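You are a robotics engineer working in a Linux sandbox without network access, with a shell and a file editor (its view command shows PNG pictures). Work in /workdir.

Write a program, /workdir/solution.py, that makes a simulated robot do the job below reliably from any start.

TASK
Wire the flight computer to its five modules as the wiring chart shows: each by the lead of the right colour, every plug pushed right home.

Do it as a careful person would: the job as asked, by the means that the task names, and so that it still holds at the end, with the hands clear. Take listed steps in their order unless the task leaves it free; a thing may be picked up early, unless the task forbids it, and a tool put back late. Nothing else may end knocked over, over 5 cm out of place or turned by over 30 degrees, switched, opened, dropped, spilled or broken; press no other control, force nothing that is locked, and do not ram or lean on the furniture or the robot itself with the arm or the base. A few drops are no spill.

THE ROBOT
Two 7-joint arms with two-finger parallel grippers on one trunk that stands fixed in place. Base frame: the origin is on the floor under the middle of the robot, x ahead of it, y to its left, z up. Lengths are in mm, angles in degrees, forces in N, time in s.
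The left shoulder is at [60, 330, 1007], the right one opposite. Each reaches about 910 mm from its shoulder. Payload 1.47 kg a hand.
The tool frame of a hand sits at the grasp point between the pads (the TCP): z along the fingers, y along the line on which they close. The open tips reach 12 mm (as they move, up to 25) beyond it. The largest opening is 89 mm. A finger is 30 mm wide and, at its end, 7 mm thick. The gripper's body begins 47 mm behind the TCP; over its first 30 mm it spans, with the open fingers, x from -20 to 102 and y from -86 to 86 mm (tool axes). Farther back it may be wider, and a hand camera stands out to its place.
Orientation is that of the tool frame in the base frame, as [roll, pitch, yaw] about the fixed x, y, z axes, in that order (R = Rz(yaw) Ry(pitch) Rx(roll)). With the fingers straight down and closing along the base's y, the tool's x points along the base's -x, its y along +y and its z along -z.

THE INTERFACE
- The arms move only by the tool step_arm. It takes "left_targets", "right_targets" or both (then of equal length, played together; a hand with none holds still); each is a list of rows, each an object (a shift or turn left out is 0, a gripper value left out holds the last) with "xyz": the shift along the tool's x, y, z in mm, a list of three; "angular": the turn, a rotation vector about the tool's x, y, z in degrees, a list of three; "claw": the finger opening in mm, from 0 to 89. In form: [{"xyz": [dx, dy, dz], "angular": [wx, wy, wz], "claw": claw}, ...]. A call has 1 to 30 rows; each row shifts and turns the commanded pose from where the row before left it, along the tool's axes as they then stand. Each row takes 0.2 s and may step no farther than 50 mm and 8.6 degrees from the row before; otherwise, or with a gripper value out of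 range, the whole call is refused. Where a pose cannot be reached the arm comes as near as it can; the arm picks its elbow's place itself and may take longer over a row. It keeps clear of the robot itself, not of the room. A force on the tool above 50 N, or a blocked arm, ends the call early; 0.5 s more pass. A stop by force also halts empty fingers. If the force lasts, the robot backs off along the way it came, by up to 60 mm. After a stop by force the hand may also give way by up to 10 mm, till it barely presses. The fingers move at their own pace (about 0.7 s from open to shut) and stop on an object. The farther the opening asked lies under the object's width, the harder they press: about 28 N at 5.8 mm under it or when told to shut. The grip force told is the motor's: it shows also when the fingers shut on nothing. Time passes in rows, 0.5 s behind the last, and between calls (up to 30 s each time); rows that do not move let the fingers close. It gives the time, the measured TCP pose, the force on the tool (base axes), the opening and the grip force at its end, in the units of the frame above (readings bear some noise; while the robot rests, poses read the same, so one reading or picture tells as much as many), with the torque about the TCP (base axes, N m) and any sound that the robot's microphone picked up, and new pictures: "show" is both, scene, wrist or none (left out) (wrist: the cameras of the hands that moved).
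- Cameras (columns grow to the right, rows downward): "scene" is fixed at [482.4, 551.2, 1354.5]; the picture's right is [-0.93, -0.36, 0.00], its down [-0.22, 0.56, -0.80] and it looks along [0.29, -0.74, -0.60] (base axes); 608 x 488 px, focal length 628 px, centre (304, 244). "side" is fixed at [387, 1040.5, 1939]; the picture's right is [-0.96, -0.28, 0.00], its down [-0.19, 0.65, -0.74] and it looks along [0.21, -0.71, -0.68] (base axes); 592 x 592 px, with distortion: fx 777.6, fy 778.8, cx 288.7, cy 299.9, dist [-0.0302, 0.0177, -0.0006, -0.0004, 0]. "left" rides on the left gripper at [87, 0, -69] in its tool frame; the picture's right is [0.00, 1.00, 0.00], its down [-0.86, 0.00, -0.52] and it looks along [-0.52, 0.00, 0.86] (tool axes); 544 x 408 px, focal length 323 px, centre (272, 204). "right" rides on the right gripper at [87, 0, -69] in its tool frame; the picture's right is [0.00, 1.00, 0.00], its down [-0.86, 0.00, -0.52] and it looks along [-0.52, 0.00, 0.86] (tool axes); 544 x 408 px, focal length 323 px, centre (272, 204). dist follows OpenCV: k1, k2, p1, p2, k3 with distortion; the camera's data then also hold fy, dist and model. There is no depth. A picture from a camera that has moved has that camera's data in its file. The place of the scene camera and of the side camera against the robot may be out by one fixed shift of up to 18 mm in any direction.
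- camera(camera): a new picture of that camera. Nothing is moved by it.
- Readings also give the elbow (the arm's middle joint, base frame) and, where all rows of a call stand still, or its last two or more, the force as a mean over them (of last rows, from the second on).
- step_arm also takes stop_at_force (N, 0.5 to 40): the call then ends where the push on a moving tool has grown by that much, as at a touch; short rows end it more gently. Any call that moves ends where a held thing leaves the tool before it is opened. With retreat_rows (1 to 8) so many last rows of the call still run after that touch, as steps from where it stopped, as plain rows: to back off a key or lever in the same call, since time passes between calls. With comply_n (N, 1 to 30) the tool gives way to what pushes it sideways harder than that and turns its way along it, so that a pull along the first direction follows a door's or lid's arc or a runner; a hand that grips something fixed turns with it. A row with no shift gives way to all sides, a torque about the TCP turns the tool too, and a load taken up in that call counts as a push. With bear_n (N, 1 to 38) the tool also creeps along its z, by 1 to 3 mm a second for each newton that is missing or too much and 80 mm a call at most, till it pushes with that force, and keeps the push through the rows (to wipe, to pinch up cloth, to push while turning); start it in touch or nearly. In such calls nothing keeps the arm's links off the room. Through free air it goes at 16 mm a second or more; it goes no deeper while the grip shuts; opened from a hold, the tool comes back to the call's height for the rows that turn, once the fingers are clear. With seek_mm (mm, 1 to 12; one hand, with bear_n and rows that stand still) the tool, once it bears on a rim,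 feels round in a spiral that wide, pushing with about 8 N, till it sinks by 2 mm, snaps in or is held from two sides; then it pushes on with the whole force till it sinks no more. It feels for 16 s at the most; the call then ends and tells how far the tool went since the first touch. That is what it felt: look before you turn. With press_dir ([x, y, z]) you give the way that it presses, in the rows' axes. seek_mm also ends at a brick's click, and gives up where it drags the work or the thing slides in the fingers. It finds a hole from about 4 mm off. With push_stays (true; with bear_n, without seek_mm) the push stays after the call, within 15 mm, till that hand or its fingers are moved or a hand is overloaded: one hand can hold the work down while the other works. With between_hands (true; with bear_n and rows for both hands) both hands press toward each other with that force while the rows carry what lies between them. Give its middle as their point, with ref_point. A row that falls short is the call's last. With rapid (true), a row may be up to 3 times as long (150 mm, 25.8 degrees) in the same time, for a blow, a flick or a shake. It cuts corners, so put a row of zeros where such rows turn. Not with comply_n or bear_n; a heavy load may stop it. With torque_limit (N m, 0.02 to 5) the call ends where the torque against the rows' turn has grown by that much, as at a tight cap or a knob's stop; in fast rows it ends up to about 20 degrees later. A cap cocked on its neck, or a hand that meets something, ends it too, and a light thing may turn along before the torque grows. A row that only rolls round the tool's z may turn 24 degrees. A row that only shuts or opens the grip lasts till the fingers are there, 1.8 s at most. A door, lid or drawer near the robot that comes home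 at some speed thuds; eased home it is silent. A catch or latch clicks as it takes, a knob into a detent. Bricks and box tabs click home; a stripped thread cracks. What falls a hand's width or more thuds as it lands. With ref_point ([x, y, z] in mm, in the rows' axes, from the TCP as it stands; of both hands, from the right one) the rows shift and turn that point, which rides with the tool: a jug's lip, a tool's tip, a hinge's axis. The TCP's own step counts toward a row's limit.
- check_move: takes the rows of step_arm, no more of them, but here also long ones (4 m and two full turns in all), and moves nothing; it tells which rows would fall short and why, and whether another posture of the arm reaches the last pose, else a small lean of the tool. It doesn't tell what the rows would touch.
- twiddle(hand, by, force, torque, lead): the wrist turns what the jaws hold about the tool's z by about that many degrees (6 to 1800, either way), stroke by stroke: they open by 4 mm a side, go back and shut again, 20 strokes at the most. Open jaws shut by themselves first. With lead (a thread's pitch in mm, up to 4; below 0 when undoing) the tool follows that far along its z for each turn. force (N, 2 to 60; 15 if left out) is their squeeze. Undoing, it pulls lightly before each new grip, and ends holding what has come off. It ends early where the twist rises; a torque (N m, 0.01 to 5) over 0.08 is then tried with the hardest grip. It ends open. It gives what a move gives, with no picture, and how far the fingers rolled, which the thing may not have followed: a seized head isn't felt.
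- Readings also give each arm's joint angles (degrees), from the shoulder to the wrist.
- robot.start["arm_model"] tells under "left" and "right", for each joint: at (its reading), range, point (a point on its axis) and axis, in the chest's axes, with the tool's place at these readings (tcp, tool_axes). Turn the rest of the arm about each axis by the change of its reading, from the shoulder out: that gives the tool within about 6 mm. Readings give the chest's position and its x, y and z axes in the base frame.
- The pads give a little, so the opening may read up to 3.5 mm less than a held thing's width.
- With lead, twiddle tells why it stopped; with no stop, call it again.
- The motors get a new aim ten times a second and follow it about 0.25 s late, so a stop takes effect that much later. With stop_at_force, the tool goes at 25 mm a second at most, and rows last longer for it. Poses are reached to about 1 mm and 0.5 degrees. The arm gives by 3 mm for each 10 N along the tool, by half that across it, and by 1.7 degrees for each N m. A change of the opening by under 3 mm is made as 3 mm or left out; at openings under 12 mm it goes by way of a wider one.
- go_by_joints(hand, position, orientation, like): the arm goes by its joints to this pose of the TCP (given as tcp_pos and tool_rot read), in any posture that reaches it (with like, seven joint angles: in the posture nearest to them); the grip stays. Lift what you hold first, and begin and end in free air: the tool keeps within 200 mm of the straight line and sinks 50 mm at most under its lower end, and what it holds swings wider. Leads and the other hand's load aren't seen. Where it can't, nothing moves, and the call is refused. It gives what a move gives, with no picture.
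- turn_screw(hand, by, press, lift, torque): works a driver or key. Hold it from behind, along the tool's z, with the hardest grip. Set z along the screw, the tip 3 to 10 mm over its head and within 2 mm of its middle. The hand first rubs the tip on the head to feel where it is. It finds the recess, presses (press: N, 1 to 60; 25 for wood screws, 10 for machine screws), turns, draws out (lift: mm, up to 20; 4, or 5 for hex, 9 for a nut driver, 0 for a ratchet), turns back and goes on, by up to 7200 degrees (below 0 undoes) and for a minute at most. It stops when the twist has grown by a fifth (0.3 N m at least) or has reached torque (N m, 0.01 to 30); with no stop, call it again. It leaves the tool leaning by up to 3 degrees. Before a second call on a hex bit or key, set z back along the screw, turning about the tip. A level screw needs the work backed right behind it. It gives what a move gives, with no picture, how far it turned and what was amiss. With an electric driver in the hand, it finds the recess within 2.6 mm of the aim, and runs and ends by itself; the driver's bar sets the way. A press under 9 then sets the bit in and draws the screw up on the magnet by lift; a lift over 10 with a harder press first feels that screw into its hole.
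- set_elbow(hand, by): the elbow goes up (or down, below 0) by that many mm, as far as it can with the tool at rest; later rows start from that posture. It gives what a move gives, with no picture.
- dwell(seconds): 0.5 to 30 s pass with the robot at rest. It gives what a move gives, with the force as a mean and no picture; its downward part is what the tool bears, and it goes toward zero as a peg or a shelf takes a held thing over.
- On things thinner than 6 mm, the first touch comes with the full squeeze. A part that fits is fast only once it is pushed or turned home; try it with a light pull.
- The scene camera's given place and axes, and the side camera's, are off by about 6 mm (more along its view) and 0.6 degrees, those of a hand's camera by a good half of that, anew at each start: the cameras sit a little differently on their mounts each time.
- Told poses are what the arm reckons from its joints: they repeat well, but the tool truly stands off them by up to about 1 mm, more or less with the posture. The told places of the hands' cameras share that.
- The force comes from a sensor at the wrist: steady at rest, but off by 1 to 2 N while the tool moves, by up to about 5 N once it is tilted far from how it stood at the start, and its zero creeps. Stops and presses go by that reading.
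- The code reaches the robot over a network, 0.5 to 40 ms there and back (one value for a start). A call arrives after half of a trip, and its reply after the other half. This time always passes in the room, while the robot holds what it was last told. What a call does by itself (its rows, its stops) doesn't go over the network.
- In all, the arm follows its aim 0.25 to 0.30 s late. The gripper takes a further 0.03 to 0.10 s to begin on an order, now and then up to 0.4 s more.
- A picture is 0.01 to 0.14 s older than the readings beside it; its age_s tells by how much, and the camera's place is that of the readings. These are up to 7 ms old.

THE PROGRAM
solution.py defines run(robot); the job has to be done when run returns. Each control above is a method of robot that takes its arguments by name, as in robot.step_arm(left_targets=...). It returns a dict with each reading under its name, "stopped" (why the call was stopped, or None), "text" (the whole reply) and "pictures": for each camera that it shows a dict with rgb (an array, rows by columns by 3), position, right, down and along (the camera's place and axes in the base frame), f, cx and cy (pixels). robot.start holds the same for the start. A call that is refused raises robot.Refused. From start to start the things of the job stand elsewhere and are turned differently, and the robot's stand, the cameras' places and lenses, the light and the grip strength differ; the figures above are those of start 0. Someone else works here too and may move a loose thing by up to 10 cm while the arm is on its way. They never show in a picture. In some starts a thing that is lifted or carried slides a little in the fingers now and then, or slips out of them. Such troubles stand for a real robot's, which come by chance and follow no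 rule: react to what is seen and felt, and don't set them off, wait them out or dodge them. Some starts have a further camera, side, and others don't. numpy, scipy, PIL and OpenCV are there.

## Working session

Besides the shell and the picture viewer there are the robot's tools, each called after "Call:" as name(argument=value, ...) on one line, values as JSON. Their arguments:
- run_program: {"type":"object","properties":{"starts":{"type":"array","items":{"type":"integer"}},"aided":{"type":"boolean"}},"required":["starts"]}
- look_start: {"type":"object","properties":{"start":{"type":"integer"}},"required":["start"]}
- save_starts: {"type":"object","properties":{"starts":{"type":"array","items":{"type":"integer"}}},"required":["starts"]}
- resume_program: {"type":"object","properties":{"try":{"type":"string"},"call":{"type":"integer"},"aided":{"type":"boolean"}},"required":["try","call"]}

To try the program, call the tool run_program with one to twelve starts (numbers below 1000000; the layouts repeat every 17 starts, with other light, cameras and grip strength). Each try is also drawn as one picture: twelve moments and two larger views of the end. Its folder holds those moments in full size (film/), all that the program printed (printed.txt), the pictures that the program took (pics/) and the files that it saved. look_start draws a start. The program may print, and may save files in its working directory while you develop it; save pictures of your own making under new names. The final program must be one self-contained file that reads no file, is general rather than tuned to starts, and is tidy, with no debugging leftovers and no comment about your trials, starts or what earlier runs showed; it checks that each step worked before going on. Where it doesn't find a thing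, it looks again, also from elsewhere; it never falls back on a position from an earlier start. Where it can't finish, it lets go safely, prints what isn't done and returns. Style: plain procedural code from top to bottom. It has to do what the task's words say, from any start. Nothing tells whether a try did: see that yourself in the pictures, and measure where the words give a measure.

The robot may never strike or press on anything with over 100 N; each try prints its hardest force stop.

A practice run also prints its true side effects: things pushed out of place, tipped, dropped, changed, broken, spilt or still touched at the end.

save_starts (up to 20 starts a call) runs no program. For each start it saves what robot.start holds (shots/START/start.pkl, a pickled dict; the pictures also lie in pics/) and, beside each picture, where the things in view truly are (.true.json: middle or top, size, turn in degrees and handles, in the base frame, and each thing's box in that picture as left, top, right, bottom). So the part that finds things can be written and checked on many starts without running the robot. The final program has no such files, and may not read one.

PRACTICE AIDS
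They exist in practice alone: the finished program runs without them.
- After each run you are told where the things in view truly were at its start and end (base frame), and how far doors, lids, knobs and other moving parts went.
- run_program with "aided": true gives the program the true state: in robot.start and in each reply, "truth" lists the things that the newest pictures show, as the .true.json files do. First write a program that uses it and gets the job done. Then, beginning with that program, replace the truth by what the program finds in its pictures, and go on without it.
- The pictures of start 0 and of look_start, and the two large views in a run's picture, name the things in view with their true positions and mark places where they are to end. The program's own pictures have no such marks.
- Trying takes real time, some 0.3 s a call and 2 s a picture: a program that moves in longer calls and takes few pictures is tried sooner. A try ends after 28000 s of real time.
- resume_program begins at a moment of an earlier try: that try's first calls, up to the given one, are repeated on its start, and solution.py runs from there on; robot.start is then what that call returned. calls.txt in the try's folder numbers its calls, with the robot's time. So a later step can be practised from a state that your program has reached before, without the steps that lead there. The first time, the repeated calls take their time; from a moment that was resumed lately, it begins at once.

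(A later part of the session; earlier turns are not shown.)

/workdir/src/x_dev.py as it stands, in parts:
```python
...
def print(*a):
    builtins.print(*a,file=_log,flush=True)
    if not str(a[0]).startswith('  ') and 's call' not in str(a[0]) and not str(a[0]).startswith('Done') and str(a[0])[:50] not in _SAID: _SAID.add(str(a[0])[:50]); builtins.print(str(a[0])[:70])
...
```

```bash
cd /workdir && cat src/f_hands.py
```

```text
# ---------------------------------------------------------------- gripping

# A grip is three numbers: how far the fingers' middle lies behind the middle of the plug's body,
# how far the hand leans towards the cord, and how far the TCP stays short of the plug's axis.
# A plug is plugged in with the "rear" grip, across its thin side. It is held out to be taken
# that way with the "front" grip, across its wide side. Any other grip only serves to "carry" it.
GRIPS = {"front": (-19.5, 8.0, 14.0), "rear": (15.5, 21.0, 14.0)}
PICKS = [("front", -19.5, 0), ("front", -18.5, -12), ("front", -19.5, 12),
         ("carry", 0, 0), ("carry", -12, 0), ("carry", 12, 0), ("carry", 3, -15), ("carry", -3, 15),
         ("carry", 6, -30), ("carry", -6, 30)]


def grip_pose(plug, grip):
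    """The tool pose for a grip that comes in along the x axis of the plug's pose."""
    (middle, axes), (behind, lean, depth) = plug, grip
    R = frame(axes[:, 2], axes @ turn(Y, lean) @ X)
    return middle + behind * axes[:, 2] - depth * R[:, 2], R


def gripped_plug(tool, grip):
    behind, lean, depth = grip
    axes = tool[1] @ turn(Y, lean) @ frame(Z, X)
    return tool[0] + depth * tool[1][:, 2] - behind * axes[:, 2], axes


def backed_off(tool, distance):
    return tool[0] - distance * tool[1][:, 2], tool[1]


def finger_points(tool, sides, backs, length=15):
    """Points across both fingers, so far from the middle line and so far back from their ends."""
    local = [[(x, side * y, FINGER_END - back) for x in np.linspace(-length, length, 13)
              for y in sides for side in (-1, 1)] for back in backs]
    return tool[0] + np.array(local) @ tool[1].T


def headroom(tool, gap):
    """How far the hand, opened to this gap, stays above the bench and what is fixed on it."""
    rim = HAND_BALLS[:, None, :3] + HAND_BALLS[:, None, 3:] * np.vstack([np.eye(3), -np.eye(3)])
    points = np.vstack([*finger_points(tool, (4, gap / 2 + 7), (0, 15)), *(tool[0] + rim @ tool[1].T)])
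    return (points[:, 2] - ground(points)).min()


def rise(robot, hand, height=170):
    """Lift the hand straight up until it is above the cords."""
    if pose(hand)[0][2] < BENCH["top"] + height - 10:
        slide(robot, hand, np.array([*pose(hand)[0][:2], BENCH["top"] + height]))


def park(robot, hand):
    place = np.array([420, SIDE[hand] * 380, BENCH_HEIGHT + 310])
    if np.linalg.norm(pose(hand)[0] - place) > 20:
        travel(robot, hand, place, UPRIGHT, like=PARKED, stray=80)


def let_go(robot, hand):
    HELD.pop(hand, None)
    set_claw(robot, hand, max(opening(hand), 24 + opening(hand) / 3))
    slide(robot, hand, *backed_off(pose(hand), 70))


def shut_on(robot, hand, use, grip):
    set_claw(robot, hand, 0)
    if opening(hand) < (2 if use == "carry" else 7):
        raise Trouble(f"the {hand} hand missed the lead")
    HELD[hand] = {"use": use, "grip": grip, "hangs": (HANG, np.eye(3))}


def check_holds(lead):
    """Tell from the fingers' opening whether each hand still holds its plug, and holds it squarely."""
    for hand, hold in list(HELD.items()):
        if opening(hand) < 2:
            print(f"The {lead['colour']} lead has slipped out of the {hand} hand.")
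            del HELD[hand]
        elif hold["use"] in GRIPS and not -1.2 < opening(hand) - lead["body"][hold["use"] == "front"] < 1.0:
            print(f'   !! askew {hand} {hold["use"]} {opening(hand)}')  #DBG
            hold["use"] = "carry"


def holds(hand):
    return HELD[hand]["use"] if hand in HELD else None


def confirm_hold(lead, hand):
    use = holds(hand)
    check_holds(lead)
    if holds(hand) != use:
        raise Trouble(f"the plug has shifted in the {hand} hand")


def held_out(hand, place, yaw, slope):
    """The pose of a plug that this hand holds at a place, its cord rising towards the other hand's side."""
    return np.asarray(place, float), turn(Z, -SIDE[hand] * yaw) @ turn(Y, -slope) @ frame(-Z, X)


def best_for_both(hand, options):
    """Of options (cost, this hand's pose, the other hand's pose), the best one's poses and postures."""
    costs, mine, others = zip(*options)
    (q, effort), (other_q, other_effort) = postures(hand, mine, PARKED), postures(OTHER[hand], others, PARKED)
    costs = costs + effort + other_effort + 3 * np.maximum(-arm_gap(hand, q, other_q), 0)
    best = costs.argmin()
    if not np.isfinite(costs[best]):
        raise Trouble("there is no place that both hands reach")
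    print(f'   both #{best} cost {costs[best]:.0f} {hand} {mine[best][0]} {q[best].round()} other {others[best][0]} {other_q[best].round()}')  #DBG
    return mine[best], q[best], others[best], other_q[best]


# ---------------------------------------------------------------- picking a lead up

def ways_to_pick(lead, plugs, cords, views):
    """Grips that suit the lead's plugs, or pieces of its cord: cost, use, grip, pose, and the width to be held."""
    for middle, axes in plugs:
        behind_plug = middle * (1, 1, 0) + plan_grid(np.arange(48.0, 61, 3), np.arange(-9.0, 10), 0) @ frame(axes[:, 2], Z).T
        kinked = 1 - clutter(views, behind_plug + (BENCH["table"] + 2) * Z, (lead["colour"],)).any(1).mean()
        print(f'   kinked {kinked:.1f}')  #DBG
        for (use, behind, lean), swing in itertools.product(PICKS, (0, -8, 8, *range(30, 331, 30))):
            plug = middle, frame(-Z + 0.05 * X, axes[:, 2]) @ turn(Z, swing)
            roll = np.degrees(np.arccos(min(abs(axes[:, 0] @ plug[1][:, 0]), 1)))
            askew = min(roll, 90 - roll) if lead["kind"] == "round" or use == "carry" else roll
            cost = 0.6 * askew + (45 + abs(behind) if use == "carry" else -45 * kinked)     # let the straight end hang
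            yield cost, use, (behind, lean), plug, lead["body"][1]
    for cord, lean in itertools.product(cords, (0, -10, -20)):
        yield 45, "carry", (0, lean), cord, CORD


def choose_pick(lead, plugs, cords, views):
    """The best way to take the lead: hand, use, grip, the pose of what is gripped, its width, the arm's posture."""
    options = {hand: [] for hand in HANDS}
    for cost, use, (behind, lean), plug, width in ways_to_pick(lead, plugs, cords, views):
        tool = grip_pose(plug, (behind, lean, 14))
        depths = (depth for depth in np.arange(14, 30 if width == CORD else 23.6, 0.5)
                  if headroom(backed_off(tool, depth - 14), width + 14) > 1.2)
        depth = next(depths, None) if tool[1][2, 2] < -0.25 else None
        if depth is not None:
            tool = backed_off(tool, depth - 14)
            fingers = finger_points(tool, width / 2 + np.arange(4, 17, 2), (2, 5, 8, 12, 16, 20), 18)
            blocked = clutter(views + lead["overview"], fingers).mean(1)
            again = sum(np.exp(-(np.linalg.norm(tool[0] - place) / 25) ** 2) for place in lead["tried"])
            cost += (80 * np.tanh(40 * blocked[:3].max()) + 300 * blocked.max() + 15 * (1 + tool[1][2, 2])
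                     + 5 * np.clip(depth - 20.5, 0, 4) + 0.4 * abs(lean) + 70 * again)
            for hand in HANDS if use == "carry" else [lead["helper"]]:
                options[hand].append((cost + 25 * (hand != lead["helper"]), tool, (hand, use, (behind, lean, depth), plug, width)))
    best, best_cost = None, np.inf
    for hand in HANDS:
        cheapest = sorted(options[hand], key=lambda option: option[0])[:100]
        qs, efforts = postures(hand, [tool for _, tool, _ in cheapest], PARKED) if cheapest else ([], [])
        for (cost, tool, choice), q, effort in zip(cheapest, qs, efforts):
            if cost + 0.3 * effort < best_cost and inverse(hand, *backed_off(tool, 60), q, 14)[1][0]:
                best, best_cost = (*choice, q), cost + 0.3 * effort
    if best is None:
        raise Trouble("the lead cannot be reached")
    print(f'   choice {best[0]} {best[1]} {np.array(best[2])} at {best[3][0]} width {best[4]} cost {best_cost:.0f} way {best[3][1][:, 0].round(2).tolist()} q {best[5].round()}')  #DBG
    return best


def look_again(robot, hand, lead, views, plug):
    """One more picture from just before the plug; its pose, if it is still where it was."""
    views = views + [snapshot(robot, hand)] * 2
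    scores = [colour_score(view, lead["colour"]) for view in views]
    middle, axes, _ = refine_plug(views, scores, lead, *plug, (1, 3, 15), 0.9)
    print(f'   relook {middle - plug[0]} tail {axes[:, 2].round(2).tolist()} share {shown_share(views[-1:], scores[-1:], lead, middle, axes):.2f}', truth_error(lead, middle, axes))  #DBG
    if shown_share(views[-1:], scores[-1:], lead, middle, axes) < 0.4:
        raise Trouble("the plug is no longer where it was")
    return middle, frame(plug[1][:, 0], axes[:, 2])


def pick_up(robot, lead, plugs, cords, views):
    """Take the lead off the bench, by a plug if that can be done."""
    hand, use, grip, plug, width, q = choose_pick(lead, plugs, cords, views)
    tool = grip_pose(plug, grip)
    lead["tried"].append(tool[0])
    park(robot, OTHER[hand])
    set_claw(robot, hand, width + 14)
    hover, R = backed_off(tool, 22)
    # Coming in from behind pushes aside the leads that are plugged in and arch over the bench.
    beyond = hover + bool(BENCH["spans"]) * np.interp(hover[0] - BENCH["row_x"], (25, 30, 90, 160), (0, 70, 70, 0)) * X
    travel(robot, hand, *leaning(hand, beyond + 130 * Z, R, q))
    slide(robot, hand, *leaning(hand, beyond, R, q)[:2])
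    slide(robot, hand, hover, R, pace=12)
    tool = grip_pose(plug if width == CORD else look_again(robot, hand, lead, views, plug), grip)
    short = next(d for d in np.arange(-1.5, 200, 0.25) if headroom(backed_off(tool, d), opening(hand)) > 1.2)
    tool = backed_off(tool, short)
    if short > 4 or not (advance(robot, hand, tool) or is_at(hand, tool, 3.5, 3)):
        print(f'   short {short} off {pose(hand)[0] - tool[0]} F {force(hand)}')  #DBG
        raise Trouble("there is no room for the fingers")
    if width == CORD:
        step(robot, hand, [{"xyz": [0, 0, 0.8]}] * 4, stop_at_force=3)
    shut_on(robot, hand, use, (*grip[:2], grip[2] + short))
    print(f'   shut {opening(hand)} F {force(hand)}')  #DBG
    slide(robot, hand, *leaning(hand, pose(hand)[0] + 130 * Z, tool[1], q)[:2])
    in_hand(robot, hand, lead)  #DBG
    lead["tried"].clear()


def lift_lead(robot, hand, tool, q):
    """Draw the lead up off the bench, and take the hand to a pose high above it without setting it swinging."""
    for share in (0.8, 0.6, 0.4, 0.2, 0):
        above = tool[0] + share * np.minimum(pose(hand)[0] - tool[0], (50, np.inf, 0)) * (1, 1, 0.1)
        posture, reached = inverse(hand, above, tool[1], q, 20)
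        if reached[0] and posture[0, 3] > 45:
            break
    travel(robot, hand, above, tool[1], like=posture[0])
    slide(robot, hand, *tool, pace=10)


def free_places(hand, lead):
    """Where this hand may lay the lead out: the cost, the held end's place, the cord's heading and its far end."""
    others, (right_end, left_end) = tuple(colour for colour in TINTS if colour != lead["colour"]), BENCH["row_y"]
    patch = np.concatenate([plan_grid(np.arange(-50, 31, 3), np.arange(-42, 43, 3), z) for z in (3, 10, 30, 55, 80)])
    weights = np.exp(-((patch[..., 0] + 12) / 35) ** 2 - (patch[..., 1] / 28) ** 2 - patch[..., 2] / 70)
    for x, y, yaw in itertools.product((90, 115, 140, 165), range(-400, 300, 20), range(-90, 91, 30)):
        if right_end < y < left_end - 20 and min(SIDE[hand] * y, SIDE[lead["helper"]] * y) > -110:
            place, axes = held_out(hand, (BENCH["row_x"] + x, y, BENCH["table"]), yaw, 0)
            far = np.clip(place + 250 * axes[:, 2], (0, right_end - 40, 0), (BENCH["row_x"] + 190, left_end - 20, np.inf))
            crowd = np.average(clutter(lead["overview"], place + patch @ frame(axes[:, 2], Z).T, others), weights=weights)
            arches = sum(np.exp(-((y - np.mean(ys)) / 90) ** 2 - (x / 150) ** 4) for ys in BENCH["spans"])
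            yield 1500 * crowd + 40 * arches - (far - place) @ axes[:, 2] / 5 - x / 5, place, yaw, far


def plan_laying(hand, lead):
    """The poses and postures in which to hold the lead up and to set it down, and the place of its held end."""
    on_edge = opening(hand) > 7 and abs(opening(hand) - lead["body"][1]) > 1.2      # then it is rolled over
    grip, options = (60, *HELD[hand]["grip"][1:]) if opening(hand) < 7 else HELD[hand]["grip"], []
    for (cost, place, yaw, far), swing in itertools.product(free_places(hand, lead), (45, -45) if on_edge else (0,)):
        axes = held_out(hand, place, yaw, 0)[1]
        low = outwards(hand, grip_pose((place + 28 * Z, axes @ turn(Z, swing)), grip), 14)
        pick = outwards(lead["helper"], grip_pose((place + (20, -20 * SIDE[lead["helper"]], 6), axes), (-19.5, 0, 20)), 8)
        options.append((cost, low, pick, (place, yaw, far)))
    costs, lows, picks, lines = zip(*options)
    low_q, effort = postures(hand, lows, PARKED)
    costs = costs + 0.3 * (effort + postures(lead["helper"], picks, PARKED)[1])
    best = costs.argmin()
    place, yaw, far = lines[best]
    highs, compromises = [], np.array(list(itertools.product((0, 0.3, 0.6, 1), (0, 40, 80), (0, 0.5, 1), (50, 70))))
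    for shorter, nearer, turned, slope in compromises:
        middle, axes = held_out(hand, far + shorter * (place - far) + (-nearer, 0, 440), yaw + turned * (30 - yaw), slope)
        highs.append(grip_pose((middle - HANG[0] * frame(axes[:, 2], Z)[:, 0], axes), HELD[hand]["grip"]))
    high_q, effort = postures(hand, highs, PARKED)
    easiest = (effort + compromises @ (200, 1.5, 40, 0.5)).argmin()
    print(f'   lay {hand} {lows[best][0]} yaw {yaw} from {highs[easiest][0]} {compromises[easiest]} cost {costs[best]:.0f} finite {np.isfinite(costs).sum()} q {high_q[easiest].round()} {low_q[best].round()}')  #DBG
    if not np.isfinite(costs[best] + effort[easiest]):
        HELD[hand]["use"] = "lost"
        raise Trouble("there is no place to lay the lead down")
    return highs[easiest], high_q[easiest], lows[best], low_q[best], place


def lay_down(robot, hand, lead):
    """Lay the lead out on the bench, its held end on a free place where the helping hand can pick it up well."""
    high, high_q, low, low_q, place = plan_laying(hand, lead)
    park(robot, OTHER[hand])
    lift_lead(robot, hand, high, high_q)
    travel(robot, hand, *leaning(hand, low[0] + 70 * Z, low[1], low_q), stray=30)
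    advance(robot, hand, low)
    if holds(hand) == "failed":       # the other end may serve better
        lead["tried"].append(place)
    let_go(robot, hand)
    rise(robot, hand)


# ---------------------------------------------------------------- from hand to hand

def ways_in(lead, axes):
    """The directions from which a plug that is turned like these axes can be given the rear grip."""
    return [axes @ turn(Z, angle) @ Y for angle in range(0, 360, 90 if lead["kind"] == "round" else 180)]


def awkwardness(way):
    """How much too steep or too flat a hand must stand to come in this way; the camera would push the cord aside."""
    return max(-way[2] - 0.12, way[2] - 0.3, 0)


def plan_hang(lead):
    """Where the lead is held up so that its free plug can be taken: both hands' poses and postures."""
    hand, options = lead["helper"], []
    wish, (offset, axes) = lead["sockets"][0]["at"][1] + SIDE[hand] * 170, HELD[hand]["hangs"]
    for y, yaw, height in itertools.product(wish + np.arange(-40, 81, 40), range(-25, 96, 20), (150, 180)):
        hanging, heading = np.array([BENCH["row_x"] + 75, y, BENCH["top"] + height]), turn(Z, -SIDE[hand] * yaw)
        tool = grip_pose(held_out(hand, hanging - heading @ offset, yaw, 55), HELD[hand]["grip"])
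        for way in ways_in(lead, heading @ axes):
            if way[0] > 0.4 and SIDE[hand] * way[1] > -0.2:
                cost = (abs(y - wish) / 8 + abs(yaw - 75) / 3 + height / 6 + 30 * (1 - way[0])
                        + 40 * max(way @ heading[:, 0], 0) + 1000 * awkwardness(way))
                options.append((cost, tool, grip_pose((hanging, frame(way, Z)), GRIPS["rear"])))
    return best_for_both(hand, options)


def still_picture(robot, hand, lead):
    """A picture taken once the hanging plug has stopped swinging."""
    view = snapshot(robot, hand)
    for _ in range(25):
        call(robot, "dwell", seconds=1.0)
        before, view = view, snapshot(robot, hand)
        moved = np.abs(colour_score(view, lead["colour"]) - colour_score(before, lead["colour"])) > 1.3
        print(f'   moved {moved.sum()}')  #DBG
        if moved.sum() < 40:
            break
    return view


def inspect_hanging(robot, lead):
    """Hold the lead up and look at its free plug: the pictures, the plug's pose, the planned grip and its posture."""
    helper, hand = lead["helper"], OTHER[lead["helper"]]
    hold, hold_q, take, q = plan_hang(lead)
    near, axes = gripped_plug(take, GRIPS["rear"])
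    if not is_at(helper, hold, 5, 5):
        park(robot, hand)
        lift_lead(robot, helper, hold, hold_q)
    set_claw(robot, hand, 70)
    views, yaw = [], np.degrees(np.arctan2(axes[1, 0], axes[0, 0]))
    for side in (SIDE[hand], -SIDE[hand]):
        travel(robot, hand, *viewpoint(near + axes @ (-155, side * 75, 185), 35, yaw - side * 12), like=q)
        views.append(snapshot(robot, hand) if views else still_picture(robot, hand, lead))
    confirm_hold(lead, helper)
    return views, hanging_plug(views, lead, near, axes @ turn(Z, 90)), take, q


def take_hanging(robot, lead):
    """Lift the lead with the helping hand, and take the plug that hangs from it with the other."""
    helper, hand = lead["helper"], OTHER[lead["helper"]]
    for last in (False, False, True):
        views, (middle, seen), take, q = inspect_hanging(robot, lead)
        near, axes = gripped_plug(take, GRIPS["rear"])
        way = max(ways_in(lead, seen), key=lambda way: way @ axes[:, 0])
        twist = np.degrees(np.arctan2(way @ axes[:, 1], way @ axes[:, 0]))
        print(f'   hangs {middle} off {middle - near} tail {seen[:, 2].round(2).tolist()} twist {twist:.0f} awk {awkwardness(way):.2f}', truth_error(lead, middle, seen))  #DBG
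        if last or (abs(twist) < 47 and awkwardness(way) < 0.03 and np.linalg.norm(middle - near) < 70):
            break
        held, tool = gripped_plug(pose(helper), HELD[helper]["grip"])
        heading = frame(tool[:, 2], Z)
        HELD[helper]["hangs"] = heading.T @ (middle - held), heading.T @ seen
    if abs(twist) > 60:
        raise Trouble("the hanging plug faces away")
    way = turn(seen[:, 2], -np.clip(twist, -10, 10)) @ way      # the fingers turn the plug the rest of the way
    behind, lean, depth = GRIPS["rear"]
    tilt = -np.degrees(np.arcsin(way[2]))
    grips = [(behind - 4, np.clip(np.clip(lean + tilt, 8, 25) - tilt, 15, 31) + more, depth) for more in (0, 7, 14)]
    poses = [backed_off(grip_pose((middle, frame(way, seen[:, 2])), grip), 50) for grip in grips]
    qs, efforts = postures(hand, poses, q)
    best = (efforts + (0, 40, 80)).argmin()
    grip, q = grips[best], qs[best]
    set_claw(robot, hand, lead["body"][1] + 18)
    travel(robot, hand, *poses[best], like=q)
    middle, seen = look_again(robot, hand, lead, views, (middle, seen))
    if not advance(robot, hand, grip_pose((middle, frame(way, seen[:, 2])), grip)):
        raise Trouble("the hand did not get to the hanging plug")
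    shut_on(robot, hand, "rear", grip)
    print(f'   shut {opening(hand)} F {force(hand)} lean {grip[1]:.0f}')  #DBG
    in_hand(robot, hand, lead)  #DBG
    travel(robot, hand, pose(hand)[0] + 10 * Z, take[1], like=q, stray=15)


def hang_again(robot, lead):
    """Bring the plug that is held badly back under the helping hand, and let it hang again."""
    helper, hand = lead["helper"], OTHER[lead["helper"]]
    hold, _, take, _ = plan_hang(lead)
    if not is_at(helper, hold, 5, 5):
        slide_hands(robot, {name: (pose(name)[0] + 100 * Z, pose(name)[1]) for name in HANDS})
        slide_hands(robot, {hand: (take[0] + 60 * Z, take[1]), helper: hold}, pace=15)
    let_go(robot, hand)


def plan_pass(lead, giver):
    """Where a plug is passed, with little slack in the cord to the module: both hands' poses and postures."""
    helper, tauter, options = lead["helper"], lead["snags"] % 3, []
    grips = {hand: GRIPS["front" if hand == helper else "rear"] for hand in HANDS} | {giver: HELD[giver]["grip"]}
    for x, y, yaw, slope in itertools.product((45, 70), (225, 250), (55, 75), (15, 30)):
        place = lead["sockets"][0]["at"] + (x - 25 * tauter, SIDE[helper] * (y + 12 * tauter), 165)
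        middle, axes = held_out(helper, place, yaw, slope)
        tools = {helper: grip_pose((middle, axes), grips[helper]),
                 OTHER[helper]: grip_pose((middle, axes @ turn(Z, SIDE[helper] * 90)), grips[OTHER[helper]])}
        options.append((2 * slope - x / 4 - y - yaw / 2, tools[giver], tools[OTHER[giver]]))
    return best_for_both(giver, options)


def aim_at_held(robot, lead, giver, use):
    """Look at the plug in the giver's fingers: the pose in which the other hand takes it, and the grip it gets."""
    (middle, axes), (behind, lean, depth) = gripped_plug(pose(giver), HELD[giver]["grip"]), GRIPS[use]
    place, seen = plug_in_hand([snapshot(robot, hand) for hand in HANDS], lead, giver, middle, axes)
    if seen[:, 2] @ axes[:, 2] < 0.6 or opening(giver) < 5:
        HELD[giver]["use"] = "lost"
        raise Trouble(f"the plug cannot be taken from the {giver} hand")
    shift = (place + behind * (seen[:, 2] - axes[:, 2]) - middle) @ axes
    sunk, _, slid = np.where(np.abs(shift) > 4, shift, 0)
    nearest = HELD[giver]["grip"][0] + 35 * np.sign(behind)      # the two hands' fingers must pass each other
    aim = (max if use == "rear" else min)(behind + slid, nearest)
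    plug = middle + sunk * axes[:, 0], axes @ turn(Z, SIDE[giver] * 90)
    return grip_pose(plug, (aim, lean, depth)), (aim - slid, lean, depth)


def pass_plug(robot, giver, lead):
    """Let the other hand take the held plug by its free end, from a quarter turn further round."""
    taker, use = OTHER[giver], "rear" if giver == lead["helper"] else "front"
    give, give_q, take, take_q = plan_pass(lead, giver)
    if not is_at(giver, give, 5, 3):
        rise(robot, giver)
        travel(robot, giver, *give, like=give_q, stray=30)
    set_claw(robot, taker, lead["body"][1] + 18)
    travel(robot, taker, *backed_off(take, 70), like=take_q)
    confirm_hold(lead, giver)
    in_hand(robot, giver, lead, taker)  #DBG
    (take, grip), free = aim_at_held(robot, lead, giver, use), force(taker)
    slide(robot, taker, *backed_off(take, 45))
    arrived = advance(robot, taker, take)
    print(f'   arrived {arrived} dF {force(taker) - free} grip {grip[0]:.1f}')  #DBG
    if arrived:
        shut_on(robot, taker, use if abs(grip[0] - GRIPS[use][0]) < 6.5 else "carry", grip)
    print(f'   taken {opening(taker)} {opening(giver)} dF {force(taker) - free}')  #DBG
    if not arrived or (force(taker) - free) @ take[1][:, 0] > 4:
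        HELD.pop(taker, None)
        lead["snags"] += 1
        raise Trouble(f"the cord is in the way of the {taker} hand")
    let_go(robot, giver)
    in_hand(robot, taker, lead)  #DBG
    park(robot, giver)
    check_holds(lead)
    if holds(taker) != use:
        raise Trouble(f"the {taker} hand does not hold the plug well")


# ---------------------------------------------------------------- plugging

def grip_at(socket, hand, height, grip):
    """The tool pose that holds a plug so high above its seat; the hand cannot be turned quite level there."""
    axes = BENCH["axes"] @ turn(Y, max(18 - grip[1], 0))
    return grip_pose((socket.get(hand, socket["at"]) + (height - 10) * Z + 23.5 * axes[:, 2], axes), grip)


def push_home(robot, hand, R):
    """Feel the plug into the socket under it and push; whether it was heard to snap in."""
    down, start = (R.T @ -Z).tolist(), pose(hand)[0]
    t0 = NOW['time']  #DBG
    heard = step(robot, hand, [{}] * 3, bear_n=27, seek_mm=4, press_dir=down)["text"]
    print(f"   seek {hand} snap {'snap' in heard} {NOW['time'] - t0:.1f}s went {pose(hand)[0] - start} turned {angle_between(pose(hand)[1], R):.1f} open {opening(hand)} F {force(hand)}", [l[-22:] for l in heard.split('\n') if 'went' in l])  #DBG
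    if "snap" not in heard:     # a short tip can be in the socket without that being felt
        step(robot, hand, [{"xyz": (R.T @ ((start - pose(hand)[0]) * (1, 1, 0)) / 4).tolist()}] * 3)
        heard = step(robot, hand, [{}] * 10, bear_n=27, comply_n=4, press_dir=down)["text"]
        print(f"   !! push snap {'snap' in heard} went {pose(hand)[0] - start} F {force(hand)}")  #DBG
    return "snap" in heard


def plug_in(robot, lead, socket):
    """Bring the held plug over the socket and plug it in."""
    hand, helper = OTHER[lead["helper"]], lead["helper"]
    (start, R), ahead = grip_at(socket, hand, lead["tip"] + 5, HELD[hand]["grip"]), BENCH["axes"][:, 0]
    spanned = any(min(ys) < socket["at"][1] < max(ys) for ys in BENCH["spans"])
    side = -40 * ahead if spanned else 20 * ahead
    waiting = plan_pass(lead, helper)[0] if helper in HELD else None
    for height, lift in ((110, 110), (20, 0)):
        slide_hands(robot, {hand: (start + side + height * Z, R)}
                    | ({helper: (waiting[0] + lift * Z, waiting[1])} if waiting else {}))
    slide(robot, hand, start + 10 * Z, R)
    advance(robot, hand, (start, R))
    confirm_hold(lead, hand)
    in_hand(robot, hand, lead)  #DBG
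    if not push_home(robot, hand, R):
        HELD[hand]["use"] = "carry"
        slide(robot, hand, np.array([*pose(hand)[0][:2], start[2] + 40]), pace=8)
        raise Trouble("the plug did not snap in")
    lead["done"].append(socket)
    let_go(robot, hand)
    snapshot(robot, hand)  #DBG
    rise(robot, hand)


def put_away(robot, hand):
    """Lower what the hand holds over the bench behind the sockets, and let it go."""
    rise(robot, hand)
    tool = np.array([BENCH["row_x"] + 80, *pose(hand)[0][1:]]), pose(hand)[1]
    advance(robot, hand, tool)
    advance(robot, hand, (pose(hand)[0] - max(headroom(pose(hand), 30) - 50, 0) * Z, tool[1]))
    let_go(robot, hand)
    rise(robot, hand)
    park(robot, hand)


def unplug(robot, lead):
    """Take hold of the lead again by the plug that is in a socket, and draw that out."""
    hand = OTHER[lead["helper"]]
    tool = grip_at(lead["done"][0], hand, 0, GRIPS["rear"])
    park(robot, lead["helper"])
    set_claw(robot, hand, lead["body"][0] + 14)
    travel(robot, hand, backed_off(tool, 70)[0] + 90 * Z, tool[1], like=postures(hand, [tool])[0][0])
    slide(robot, hand, *backed_off(tool, 70))
    if not advance(robot, hand, tool):
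        raise Trouble("the hand did not get to the plug in its socket")
    lead["done"].clear()
    shut_on(robot, hand, "rear", GRIPS["rear"])
    slide(robot, hand, tool[0] + 25 * Z, pace=4)
    rise(robot, hand)
```

```bash
cd /workdir && cat src/x_dev.py src/x_faults.py build.sh ed.py steps.sh first.sh dev.py passes.py pv.py; ls runs | tail -30
```

```text
import pickle, builtins
_N=[0]; _snapshot=snapshot; CALLS=[0]; _call=call; TRUTH=[]
def call(robot,control,**a):
    if NOW['time']>CAP[0]: raise Cap()
    r=_call(robot,control,**a); CALLS[0]+=1
    heard=[l for l in r['text'].split('\n') if l.startswith('heard')]
    if heard and 'snap' not in heard[0]: print('   !!',CALLS[0],heard)
    if r['stopped'] and 'it sank' not in r['stopped']: print('   !! stopped',CALLS[0],control,r['stopped'][:110])
    return r
def snapshot(robot,hand):
    v=_snapshot(robot,hand); d=dict(v); d['S']={k:w for k,w in NOW.items() if k not in('text','arm_model')}; d['mounts']=dict(MOUNTS)
    d['ctx']=dict(BENCH={k:(list(w) if k=='boxes' else w) for k,w in BENCH.items() if k!='empty'},BENCH_TONE=dict(BENCH_TONE),HELD=dict(HELD)); d['call']=CALLS[0]
    pickle.dump(d,open(f'p{_N[0]:03d}_{hand}.pkl','wb')); _N[0]+=1
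    TRUTH[:]=NOW.get('truth',[])
    return v
def truth_error(lead,m,A):
    T=[t for t in TRUTH if t['name']==lead['colour']+' plug']
    if not T: return ''
    t=min(T,key=lambda t:np.linalg.norm(t['centre']-m)); tip={'red':10}.get(lead['colour'],lead['tip'])
    e=m-t['centre']-A[:,2]*(tip+13.5-(tip+38)/2)
    return f"err {e} tilt {t.get('tilt')} yaw {t.get('yaw')} z {t.get('foot_top_z')}"
_SAID=set(); _log=open('log.txt','w')
def print(*a):
    builtins.print(*a,file=_log,flush=True)
    if not str(a[0]).startswith('  ') and 's call' not in str(a[0]) and not str(a[0]).startswith('Done') and str(a[0])[:50] not in _SAID: _SAID.add(str(a[0])[:50]); builtins.print(str(a[0])[:70])
np.set_printoptions(precision=1,suppress=True,linewidth=200)

def report(robot):
    call(robot,'camera',camera='scene')
    print('  END',[(t['name'][0],t['centre'],t.get('tilt')) for t in NOW.get('truth',[]) if 'plug' in t['name']])

def in_hand(robot,hand,lead,eye=None):
    snapshot(robot,eye or hand)
    m,A=gripped_plug(pose(hand),HELD[hand]['grip'])
    T=[t for t in TRUTH if t['name']==lead['colour']+' plug']
    if not T: return
    t=min(T,key=lambda t:np.linalg.norm(t['centre']-m)); tip={'red':10}.get(lead['colour'],lead['tip'])
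    e=t['centre']+A[:,2]*(tip+13.5-(tip+38)/2)-m
    print(f"   in {hand} pic {_N[0]-1} off(way,side,tail) {A.T@e} tilt {t.get('tilt')} wanted {np.degrees(np.arccos(min(abs(A[2,2]),1))):.0f}")

class Cap(Exception): pass
CAP=[1500]; _run=run
def run(robot):
    try: _run(robot)
    except Cap: CAP[0]=1e9; print('CAP'); report(robot)

# dev only: open a hand at chosen moments, to practise the recoveries
FAULTS={}; _work_on=work_on; _slide_hands=slide_hands; _lift_lead=lift_lead; PENDING=[]
def drop(robot,hand):
    print(f'   !! FAULT {hand}'); PENDING.clear()
    set_claw(robot,hand,26); call(robot,'dwell',seconds=0.6); set_claw(robot,hand,0)
    raise Trouble('a move was stopped: fault')
def work_on(robot,lead):
    if not FAULTS:
        r=np.random.default_rng(int(abs(robot.start['left_tcp_pos'][0]*10+robot.start['right_tcp_pos'][1]*1000)))
        FAULTS.update(zip(r.permutation(list(TINTS))[:2].tolist(),r.permutation(['hang','helper','plugger','wait','second'])[:2].tolist()),x=0); print('faults',FAULTS)
    h,p=lead['helper'],OTHER[lead['helper']]; state=(len(lead['done']),holds(h),holds(p)); f=FAULTS.get(lead['colour']); PENDING.clear()
    when={'hang':((0,'front',None),h),'helper':((0,'front','rear'),h),'plugger':((0,'front','rear'),p),'wait':((1,'front',None),h),'second':((1,None,'rear'),p)}
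    if f and when[f][0]==state:
        del FAULTS[lead['colour']]; PENDING[:]=[f,when[f][1]]
        if f=='wait': drop(robot,h)
    return _work_on(robot,lead)
def slide_hands(robot,goals,pace=25,**o):
    _slide_hands(robot,goals,pace,**o)
    if PENDING: drop(robot,PENDING[1])
#!/bin/bash
cd /workdir
if [ $# -eq 0 ]; then cat src/[a-w]_*.py | grep -v '#DBG' > solution.py
else cat src/[a-w]_*.py $(for f in "$@"; do echo src/x_$f.py; done) > solution.py; fi
python -m pyflakes solution.py 2>/dev/null | head; true
def sub(path, old, new, count=1):
    s=open(path).read(); assert old in s, (path, old[:60]); open(path,'w').write(s.replace(old,new,count))
def cut(path, start, end, new):
    s=open(path).read(); i=s.index(start); j=s.index(end,i) if end else len(s); open(path,'w').write(s[:i]+new+s[j:])
A,B,C,D,E,F,G=('src/'+n+'.py' for n in 'a_base b_arm c_see d_row e_plug f_hands g_job'.split())
#!/bin/bash
# steps.sh run start [from [n]] : one line per step
python - "$@" <<'Q'
import sys,re
run,s=sys.argv[1:3]; t0=int(sys.argv[3]) if len(sys.argv)>3 else 0; n=int(sys.argv[4]) if len(sys.argv)>4 else 999
B=re.split(r'\n(?=\d+s call)','\n'+open(f'/workdir/runs/{run}_start{s}/log.txt').read())[1:]
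out=[]
for b in B:
    m=re.match(r'(\d+)s call (\d+) pic (\d+) (\w+) done (\d) L (\w+) R (\w+)',b)
    if int(m[1])<t0: continue
    notes=[re.sub(r'the |Trouble: ','',l.strip())[:44] for l in b.split('\n') if l.startswith('Trouble') or 'slipped' in l or '!!' in l or 'Not done' in l]
    line=f"{m[4][0]}{m[5]} {m[6][0]}{m[7][0]}".replace('N','-')
    out.append((f"{m[1]}s c{m[2]} p{m[3]} " if notes else '')+line+(' '+'; '.join(notes)+'\n' if notes else ', '))
print('== start',s); print(''.join(out[:n]))
Q
#!/bin/bash
# first.sh run start from n : n blocks of the log, beginning one before the from-th troubled block
python - "$@" <<'Q'
import sys,re
run,s,k,n=sys.argv[1],sys.argv[2],int(sys.argv[3]),int(sys.argv[4])
B=re.split(r'\n(?=\d+s call)',open(f'/workdir/runs/{run}_start{s}/log.txt').read())
bad=[i for i,b in enumerate(B) if 'Trouble' in b or 'slipped' in b or 'askew' in b]
i=max(bad[k]-1,0) if k<100 else next(i for i,b in enumerate(B) if int(b.split('s')[0])>=k)
print('== start',s)
for b in B[i:i+n]:
    print('\n'.join(re.sub(r' q \[.*','',re.sub(r' +',' ',l)).replace('off(way,side,tail) ','')[:150] for l in b.split('\n') if l.strip() and not re.match(r' *(moved|both|kinked|socket)',l)))
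Q
import pickle,glob,time,json,os,sys
for _f in sorted(glob.glob('/workdir/src/[a-w]_*.py')): exec(compile(open(_f).read(),_f,'exec'))
np.set_printoptions(precision=1,suppress=True,linewidth=200)
def loadv(f):
    p=pickle.load(open(f,'rb'))
    if 'tool' not in p:
        h='left' if '_left' in f else 'right'; S=p['S']
        p.update(hand=h,tool=(np.array(S[h+'_tcp_pos']),Rotation.from_euler('xyz',S[h+'_tool_rot'],degrees=True).as_matrix()),opening=S[h+'_opening'])
    p['name']=os.path.basename(f)[:-4]
    return p
def survey(s,run='013'):
    V=[loadv(f) for f in sorted(glob.glob(f'runs/{run}_start{s}/p[0-9]*.pkl'))]
    for h in HANDS: calibrate([v for v in V if v['hand']==h][:4])
    return V
def tag(V,t): return [v for v in V if v['name'].endswith(t)]
def save(ims,cols=1,name='a'):
    ims=[np.asarray(i) for i in ims]; ims=[np.dstack([i]*3) if i.ndim==2 else i for i in ims]
    H=max(i.shape[0] for i in ims);W=max(i.shape[1] for i in ims)
    ims=[np.pad(np.clip(i,0,255).astype(np.uint8),((0,H-i.shape[0]),(0,W-i.shape[1]),(0,0))) for i in ims]
    while len(ims)%cols: ims.append(ims[0]*0)
    cv2.imwrite(f'v/{name}.png',np.vstack([np.hstack(ims[i:i+cols]) for i in range(0,len(ims),cols)])[:,:,::-1])
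ST=[1,5,14,19,24,29,30,33]

def bench(V):
    BENCH_TONE.clear()
    for v in tag(V,'row'): learn_bench_tone(v)
    K=measure_sockets(rough_sockets(tag(V,'row')),tag(V,'row'),tag(V,'sock')); comp,mods=sort_sockets(K); note_bench(comp,mods); return comp,mods
KIND=dict(white='flat',green='square',red='round',blue='round',yellow='round')
def drawbox(v,c,A,kind,s=5,half=32,img=None):
    w=project(v,c); M=np.array([[s,0,-s*(w.real-half)],[0,s,-s*(w.imag-half)]])
    im=cv2.warpAffine(v['rgb'] if img is None else img,M,(2*half*s,2*half*s),flags=cv2.INTER_CUBIC)
    C=(project(v,np.vstack([box_corners(c,KINDS[kind]['body'],A),c+13*A[:,2],c+28*A[:,2]]))-w+half*(1+1j))*s
    for i,j in [(i,j) for i in range(8) for j in range(i) if bin(i^j).count('1')==1]+[(8,9)]:
        cv2.line(im,(int(C[i].real),int(C[i].imag)),(int(C[j].real),int(C[j].imag)),(255,0,255),1,cv2.LINE_AA)
    return im
LEAD={c:dict(KINDS[k],colour=c,kind=k) for c,k in KIND.items()}
def runv(run):
    d=glob.glob(f'runs/{run}*')[0] if not run.startswith('runs') else run
    return [loadv(f) for f in sorted(glob.glob(d+'/p[0-9]*.pkl'))]
def ctx(v):
    MOUNTS.update(v['mounts']); BENCH.clear(); BENCH.update(v['ctx']['BENCH']); BENCH_TONE.update(v['ctx']['BENCH_TONE'])
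def truth_error(*a): return ''
import re,sys,glob
for run in sys.argv[1:]:
  for f in sorted(glob.glob(f'runs/{run}_start*/log.txt')):
    B=re.split(r'\n(?=\d+s call)','\n'+open(f).read())[1:]; out=[]
    n=lambda s:','.join(str(round(float(x))) for x in s.split())
    for b in B:
        m=re.match(r'(\d+)s call (\d+) pic (\d+) (\w+) done (\d)',b); a=re.search(r'arrived (\w)\w+ dF \[(.*?)\]',b)
        if a:
            t=re.search(r'taken (\S+) \S+ dF \[(.*?)\]',b); s=re.search(r'slid \[(.*?)\]',b); i=re.findall(r'tail\) \[(.*?)\]',b)
            out.append(f"{m[4][0]}p{m[3]} true {n(i[0]) if i else ''} seen {n(s[1])} {a[1]} {n(a[2])} > {n(t[2])}"+(f" in {n(i[1])}" if len(i)>1 else ' SNAG'))
    print(f.split('/')[1]); print('  '+'\n  '.join(out[:9]))
import sys
exec(open('/workdir/dev.py').read())
# pv.py run start i j k ... [ / run start ...]
ims=[]
for part in ' '.join(sys.argv[1:]).split('/'):
    run,s,*idx=part.split()
    for i in idx:
        v=loadv(glob.glob(f'runs/{run}_start{s}/p{int(i):03d}_*.pkl')[0]); im=v['rgb'].copy()
        cv2.putText(im,f"s{s} {i} {v['hand'][0]} c{v.get('call')}",(3,14),0,.5,(255,255,0),1,cv2.LINE_AA); ims.append(im)
save(ims,3 if len(ims)!=4 else 2)
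020_start14
020_start19
020_start5
021_start1
021_start14
021_start19
021_start5
022_start1
022_start14
022_start19
022_start5
023_start1
023_start14
023_start19
023_start2
023_start5
023_start8
024_start19
025_start10
025_start13
025_start14
025_start3
025_start5
025_start8
026_start13
026_start14
026_start3
026_start5
026_start6
026_start9
```

```bash
cd /workdir && python passes.py 026; for s in 3 5 6 14; do ./steps.sh 026 $s; done; cat t43.py
```

```text
026_start13
  bp28 true 1,0,0 seen 0,2,1 T 0,0,0 > 0,0,0 in 0,-1,0
  wp47 true 1,0,0 seen 22,14,-12 F -1,0,0 > -1,0,0 SNAG
  wp50 true 0,0,1 seen 13,2,-3 T 0,-2,1 > -3,-2,6 in 1,0,-1
  yp69 true 0,0,-1 seen -1,2,0 T 0,0,0 > 0,0,0 in 0,0,-1
  rp90 true 1,0,-2 seen 0,2,0 T 0,0,0 > 0,1,0 in 0,0,-2
  gp115 true -3,0,0 seen 20,15,-17 F -1,-6,5 > -1,-6,5 SNAG
  gp118 true -2,-1,-1 seen 13,23,-12 F 0,-1,1 > 0,-1,1 SNAG
  gp121 true -2,0,-1 seen 8,27,-8 F -1,-1,0 > -1,-1,0 SNAG
  gp124 true -3,0,-1 seen 17,14,-14 F -2,-5,-1 > -2,-5,-1 SNAG
026_start14
  bp40 true 3,0,-3 seen 2,9,-1 T 0,0,0 > 0,0,2 in 0,0,-3
  wp59 true 4,-1,-2 seen 23,14,-12 F -1,0,0 > -1,0,0 SNAG
  wp62 true 3,-1,-2 seen -2,0,1 T 0,0,0 > 2,0,0 in 0,-1,-3
  yp82 true 2,-1,-2 seen 0,5,-1 T 0,0,0 > 0,-1,0 in -1,0,-3
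  rp105 true 0,0,-3 seen 0,0,-1 T 0,0,0 > 0,0,0 in 0,1,-3
  gp130 true 2,0,-2 seen 1,0,0 T 0,0,0 > 1,0,0 in -1,0,-1
026_start3
  bp24 true 0,0,0 seen -1,4,0 T 0,0,0 > 0,-1,1 in 0,1,-1
  wp43 true 2,1,-3 seen 19,20,-12 F -2,1,0 > -2,1,0 SNAG
  wp46 true 1,1,-3 seen 22,4,-5 F -1,0,0 > -1,0,0 SNAG
  wp49 true 1,0,-2 seen 0,0,0 T 1,0,0 > 1,-1,0 in 1,0,-3
  yp70 true 0,0,-4 seen 0,0,-2 T 0,0,0 > 0,0,0 in 1,-1,-4
  rp94 true 2,0,-3 seen 0,0,0 T 0,0,0 > 0,0,0 in -1,1,-3
  gp119 true -2,1,-1 seen 21,7,-16 F -2,-5,-1 > -2,-5,-1 SNAG
  gp122 true -2,1,0 seen 12,27,-10 F -1,-1,0 > -1,-1,0 SNAG
  gp125 true -2,1,-1 seen 8,22,-7 F -1,-1,1 > -1,-1,1 SNAG
026_start5
  bp29 true 2,0,-3 seen 0,0,0 T 0,0,-1 > 0,0,-1 in 0,1,-2
  wp48 true 2,0,0 seen 17,21,-8 F 0,0,0 > 0,0,0 SNAG
  wp51 true 2,1,0 seen 13,2,-3 T 0,0,0 > -2,2,6 in 1,0,0
  yp70 true 6,0,-7 seen 5,44,-7 T -4,-2,0 > -2,-4,1 in -32,-163,-10
  yp93 true 2,0,-1 seen 0,5,0 T 0,0,0 > 1,-1,0 in 0,0,-2
  rp112 true 1,0,-2 seen 0,2,-1 T 0,0,0 > 0,-1,0 in 0,0,-3
  gp135 true -1,0,-1 seen -1,0,0 T 0,0,0 > 0,0,0 in 0,0,-1
026_start6
  bp24 true 0,0,-2 seen -2,3,0 T 0,0,0 > -1,0,0 in 1,0,-3
  wp48 true 1,0,0 seen 21,13,-10 F -1,-1,0 > -1,-1,0 SNAG
  wp51 true 1,0,0 seen 14,0,-5 T -1,0,2 > -3,2,8 in 1,-1,5
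  yp70 true 1,-1,-3 seen -1,1,-1 T 0,0,0 > 0,0,0 in 0,0,-4
  rp89 true 1,-1,-3 seen 0,1,0 T 0,0,0 > 0,0,0 in 0,0,-3
  gp108 true 1,0,-2 seen 19,1,-6 F 0,-1,0 > 0,-1,0 SNAG
  gp111 true 2,0,-2 seen 1,0,-1 T 0,0,0 > 0,0,0 in 0,0,-2
026_start9
  bp24 true 0,0,-2 seen -1,1,1 T -1,0,0 > 1,2,0 in 0,0,-2
  wp43 true 1,0,-1 seen 18,18,-9 F -1,0,0 > -1,0,0 SNAG
  wp46 true 0,0,-1 seen 17,4,-6 F 0,0,0 > 0,0,0 SNAG
  wp49 true 1,0,0 seen 10,0,0 T 0,0,0 > -2,2,7 in 0,-2,-2
  yp78 true 0,1,-3 seen -2,-1,0 T 0,0,0 > -1,1,2 in 0,-2,-2
  rp97 true 0,-1,-2 seen 0,0,0 T 0,0,0 > 0,0,0 in 0,0,-2
== start 3
b0 --, b0 -f, b0 rf, b1 -f, b1 r-, w0 --, w0 f-, w0 fr, 263s c210 p43 w1 f- !! stopped 221 step_arm stopped in row 2 (ri; cord is in way of right hand
284s c226 p46 w1 f- !! stopped 239 step_arm stopped in row 2 (ri; cord is in way of right hand
w1 f-, w1 -r, y0 --, y0 f-, y0 fr, y1 f-, y1 -r, r0 --, r0 -f, r0 rf, r1 -f, r1 r-, g0 --, g0 -c, g0 --, g0 f-, 737s c583 p117 g0 fr !! push snap True went [  0.1  -0.5 -19.8] F
760s c599 p119 g1 f- cord is in way of right hand
780s c615 p122 g1 f- !! stopped 627 step_arm stopped in row 2 (ri; cord is in way of right hand
799s c632 p125 g1 f- !! stopped 644 step_arm stopped in row 2 (ri; cord is in way of right hand
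818s c648 p128 g1 f- cord is in way of right hand
840s c665 p131 g1 f- !! stopped 677 step_arm stopped in row 2 (ri; cord is in way of right hand
g1 l-, 876s c690 p134 g1 -- !! 697 ['heard: pop']
891s c698 p134 g0 -r !! refused right [ 575.9 -339.3  940.2] [ 14; !! refused right [ 583.2 -289.2  939.1] [  -; !! refused right [ 589.8 -239.4  938.6] [ -2
g0 f-, g0 fr, g1 f-, g1 -r, 
== start 5
b0 --, b0 -f, b0 rf, b1 -f, b1 r-, w0 --, w0 f-, w0 fr, 268s c218 p48 w1 f- !! stopped 229 step_arm stopped in row 2 (ri; cord is in way of right hand
w1 f-, w1 -r, y0 --, y0 f-, y0 fr, 417s c335 p70 y1 f- !! 347 ['heard: thud']; !! stopped 347 step_arm stopped in row 1 (ri; The yellow lead has slipped out of right han; right hand does not hold plug well
444s c358 p74 y1 -- !! 365 ['heard: pop']; !! askew right rear 15.2
y0 -c, y0 --, y0 f-, y0 fr, y1 f-, y1 -r, r0 --, r0 -f, r0 rf, r1 -f, 753s c593 p116 r1 r- !! push snap True went [ -0.1  -1.5 -19.4] F
g0 --, g0 f-, g0 fr, g1 f-, g1 -r, 
== start 6
b0 --, b0 -f, b0 rf, b1 -f, b1 r-, w0 --, w0 f-, w0 fr, 270s c219 p48 w1 f- !! stopped 230 step_arm stopped in row 2 (ri; cord is in way of right hand
w1 f-, 313s c255 p55 w1 -r !! push snap True went [ -1.9  -0.2 -21. ] F
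y0 --, y0 f-, y0 fr, y1 f-, y1 -r, r0 --, r0 -f, r0 rf, r1 -f, r1 r-, g0 --, g0 f-, g0 fr, 682s c533 p108 g1 f- !! stopped 544 step_arm stopped in row 2 (ri; cord is in way of right hand
g1 f-, g1 -r, 
== start 14
b0 --, 92s c74 p17 b0 -f left hand missed lead
173s c132 p27 b0 -f !! refused left [534.6 -76.1 997.5] [  46.  ; !! refused left [ 528.5 -214.6  997.7] [ 73.; !! refused right [ 567.7 -123.1 1177.4] [ 25
b0 rf, b1 -f, b1 r-, w0 --, w0 f-, w0 fr, 403s c306 p59 w1 f- !! stopped 316 step_arm stopped in row 2 (ri; cord is in way of right hand
w1 f-, w1 -r, y0 --, y0 f-, y0 fr, y1 f-, y1 -r, r0 --, r0 -f, r0 rf, r1 -f, r1 r-, g0 --, g0 -c, g0 --, g0 f-, g0 fr, g1 f-, g1 -r, 
exec(open('dev.py').read())
ims=[]
for s,p,c,h in ((6,49,'white','left'),(6,52,'white','left'),(3,120,'green','left'),(6,109,'green','left')):
    V=[loadv(glob.glob(f'runs/026_start{s}/p{i:03d}_*.pkl')[0]) for i in (p,p+1)]; v=V[1]; ctx(v); NOW.update(v['S']); H=v['ctx']['HELD'][h]
    mid,ax=gripped_plug(pose(h),H['grip']); m2,a2=plug_in_hand(V,LEAD[c],h,mid,ax)
    for v in V:
      ims.append(drawbox(v,m2,a2,KIND[c],2,90))
      sc=colour_score(v,c); ims.append(drawbox(v,m2,a2,KIND[c],2,90,np.dstack([np.uint8(sc*120+127)]*3)))
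save(ims,4)
```

```bash
cd /workdir && python t43.py && python - <<'Q'
import cv2
print(cv2.imread('v/a.png').shape)
Q
```

```text
   slid [21.1 13.3 -9.6] area 234 
   slid [14.2  0.  -5.3] area 82 
   slid [ 21.1   7.3 -15.5] area 186 
   slid [19.1  0.6 -5.6] area 236 
(1440, 1440, 3)
```

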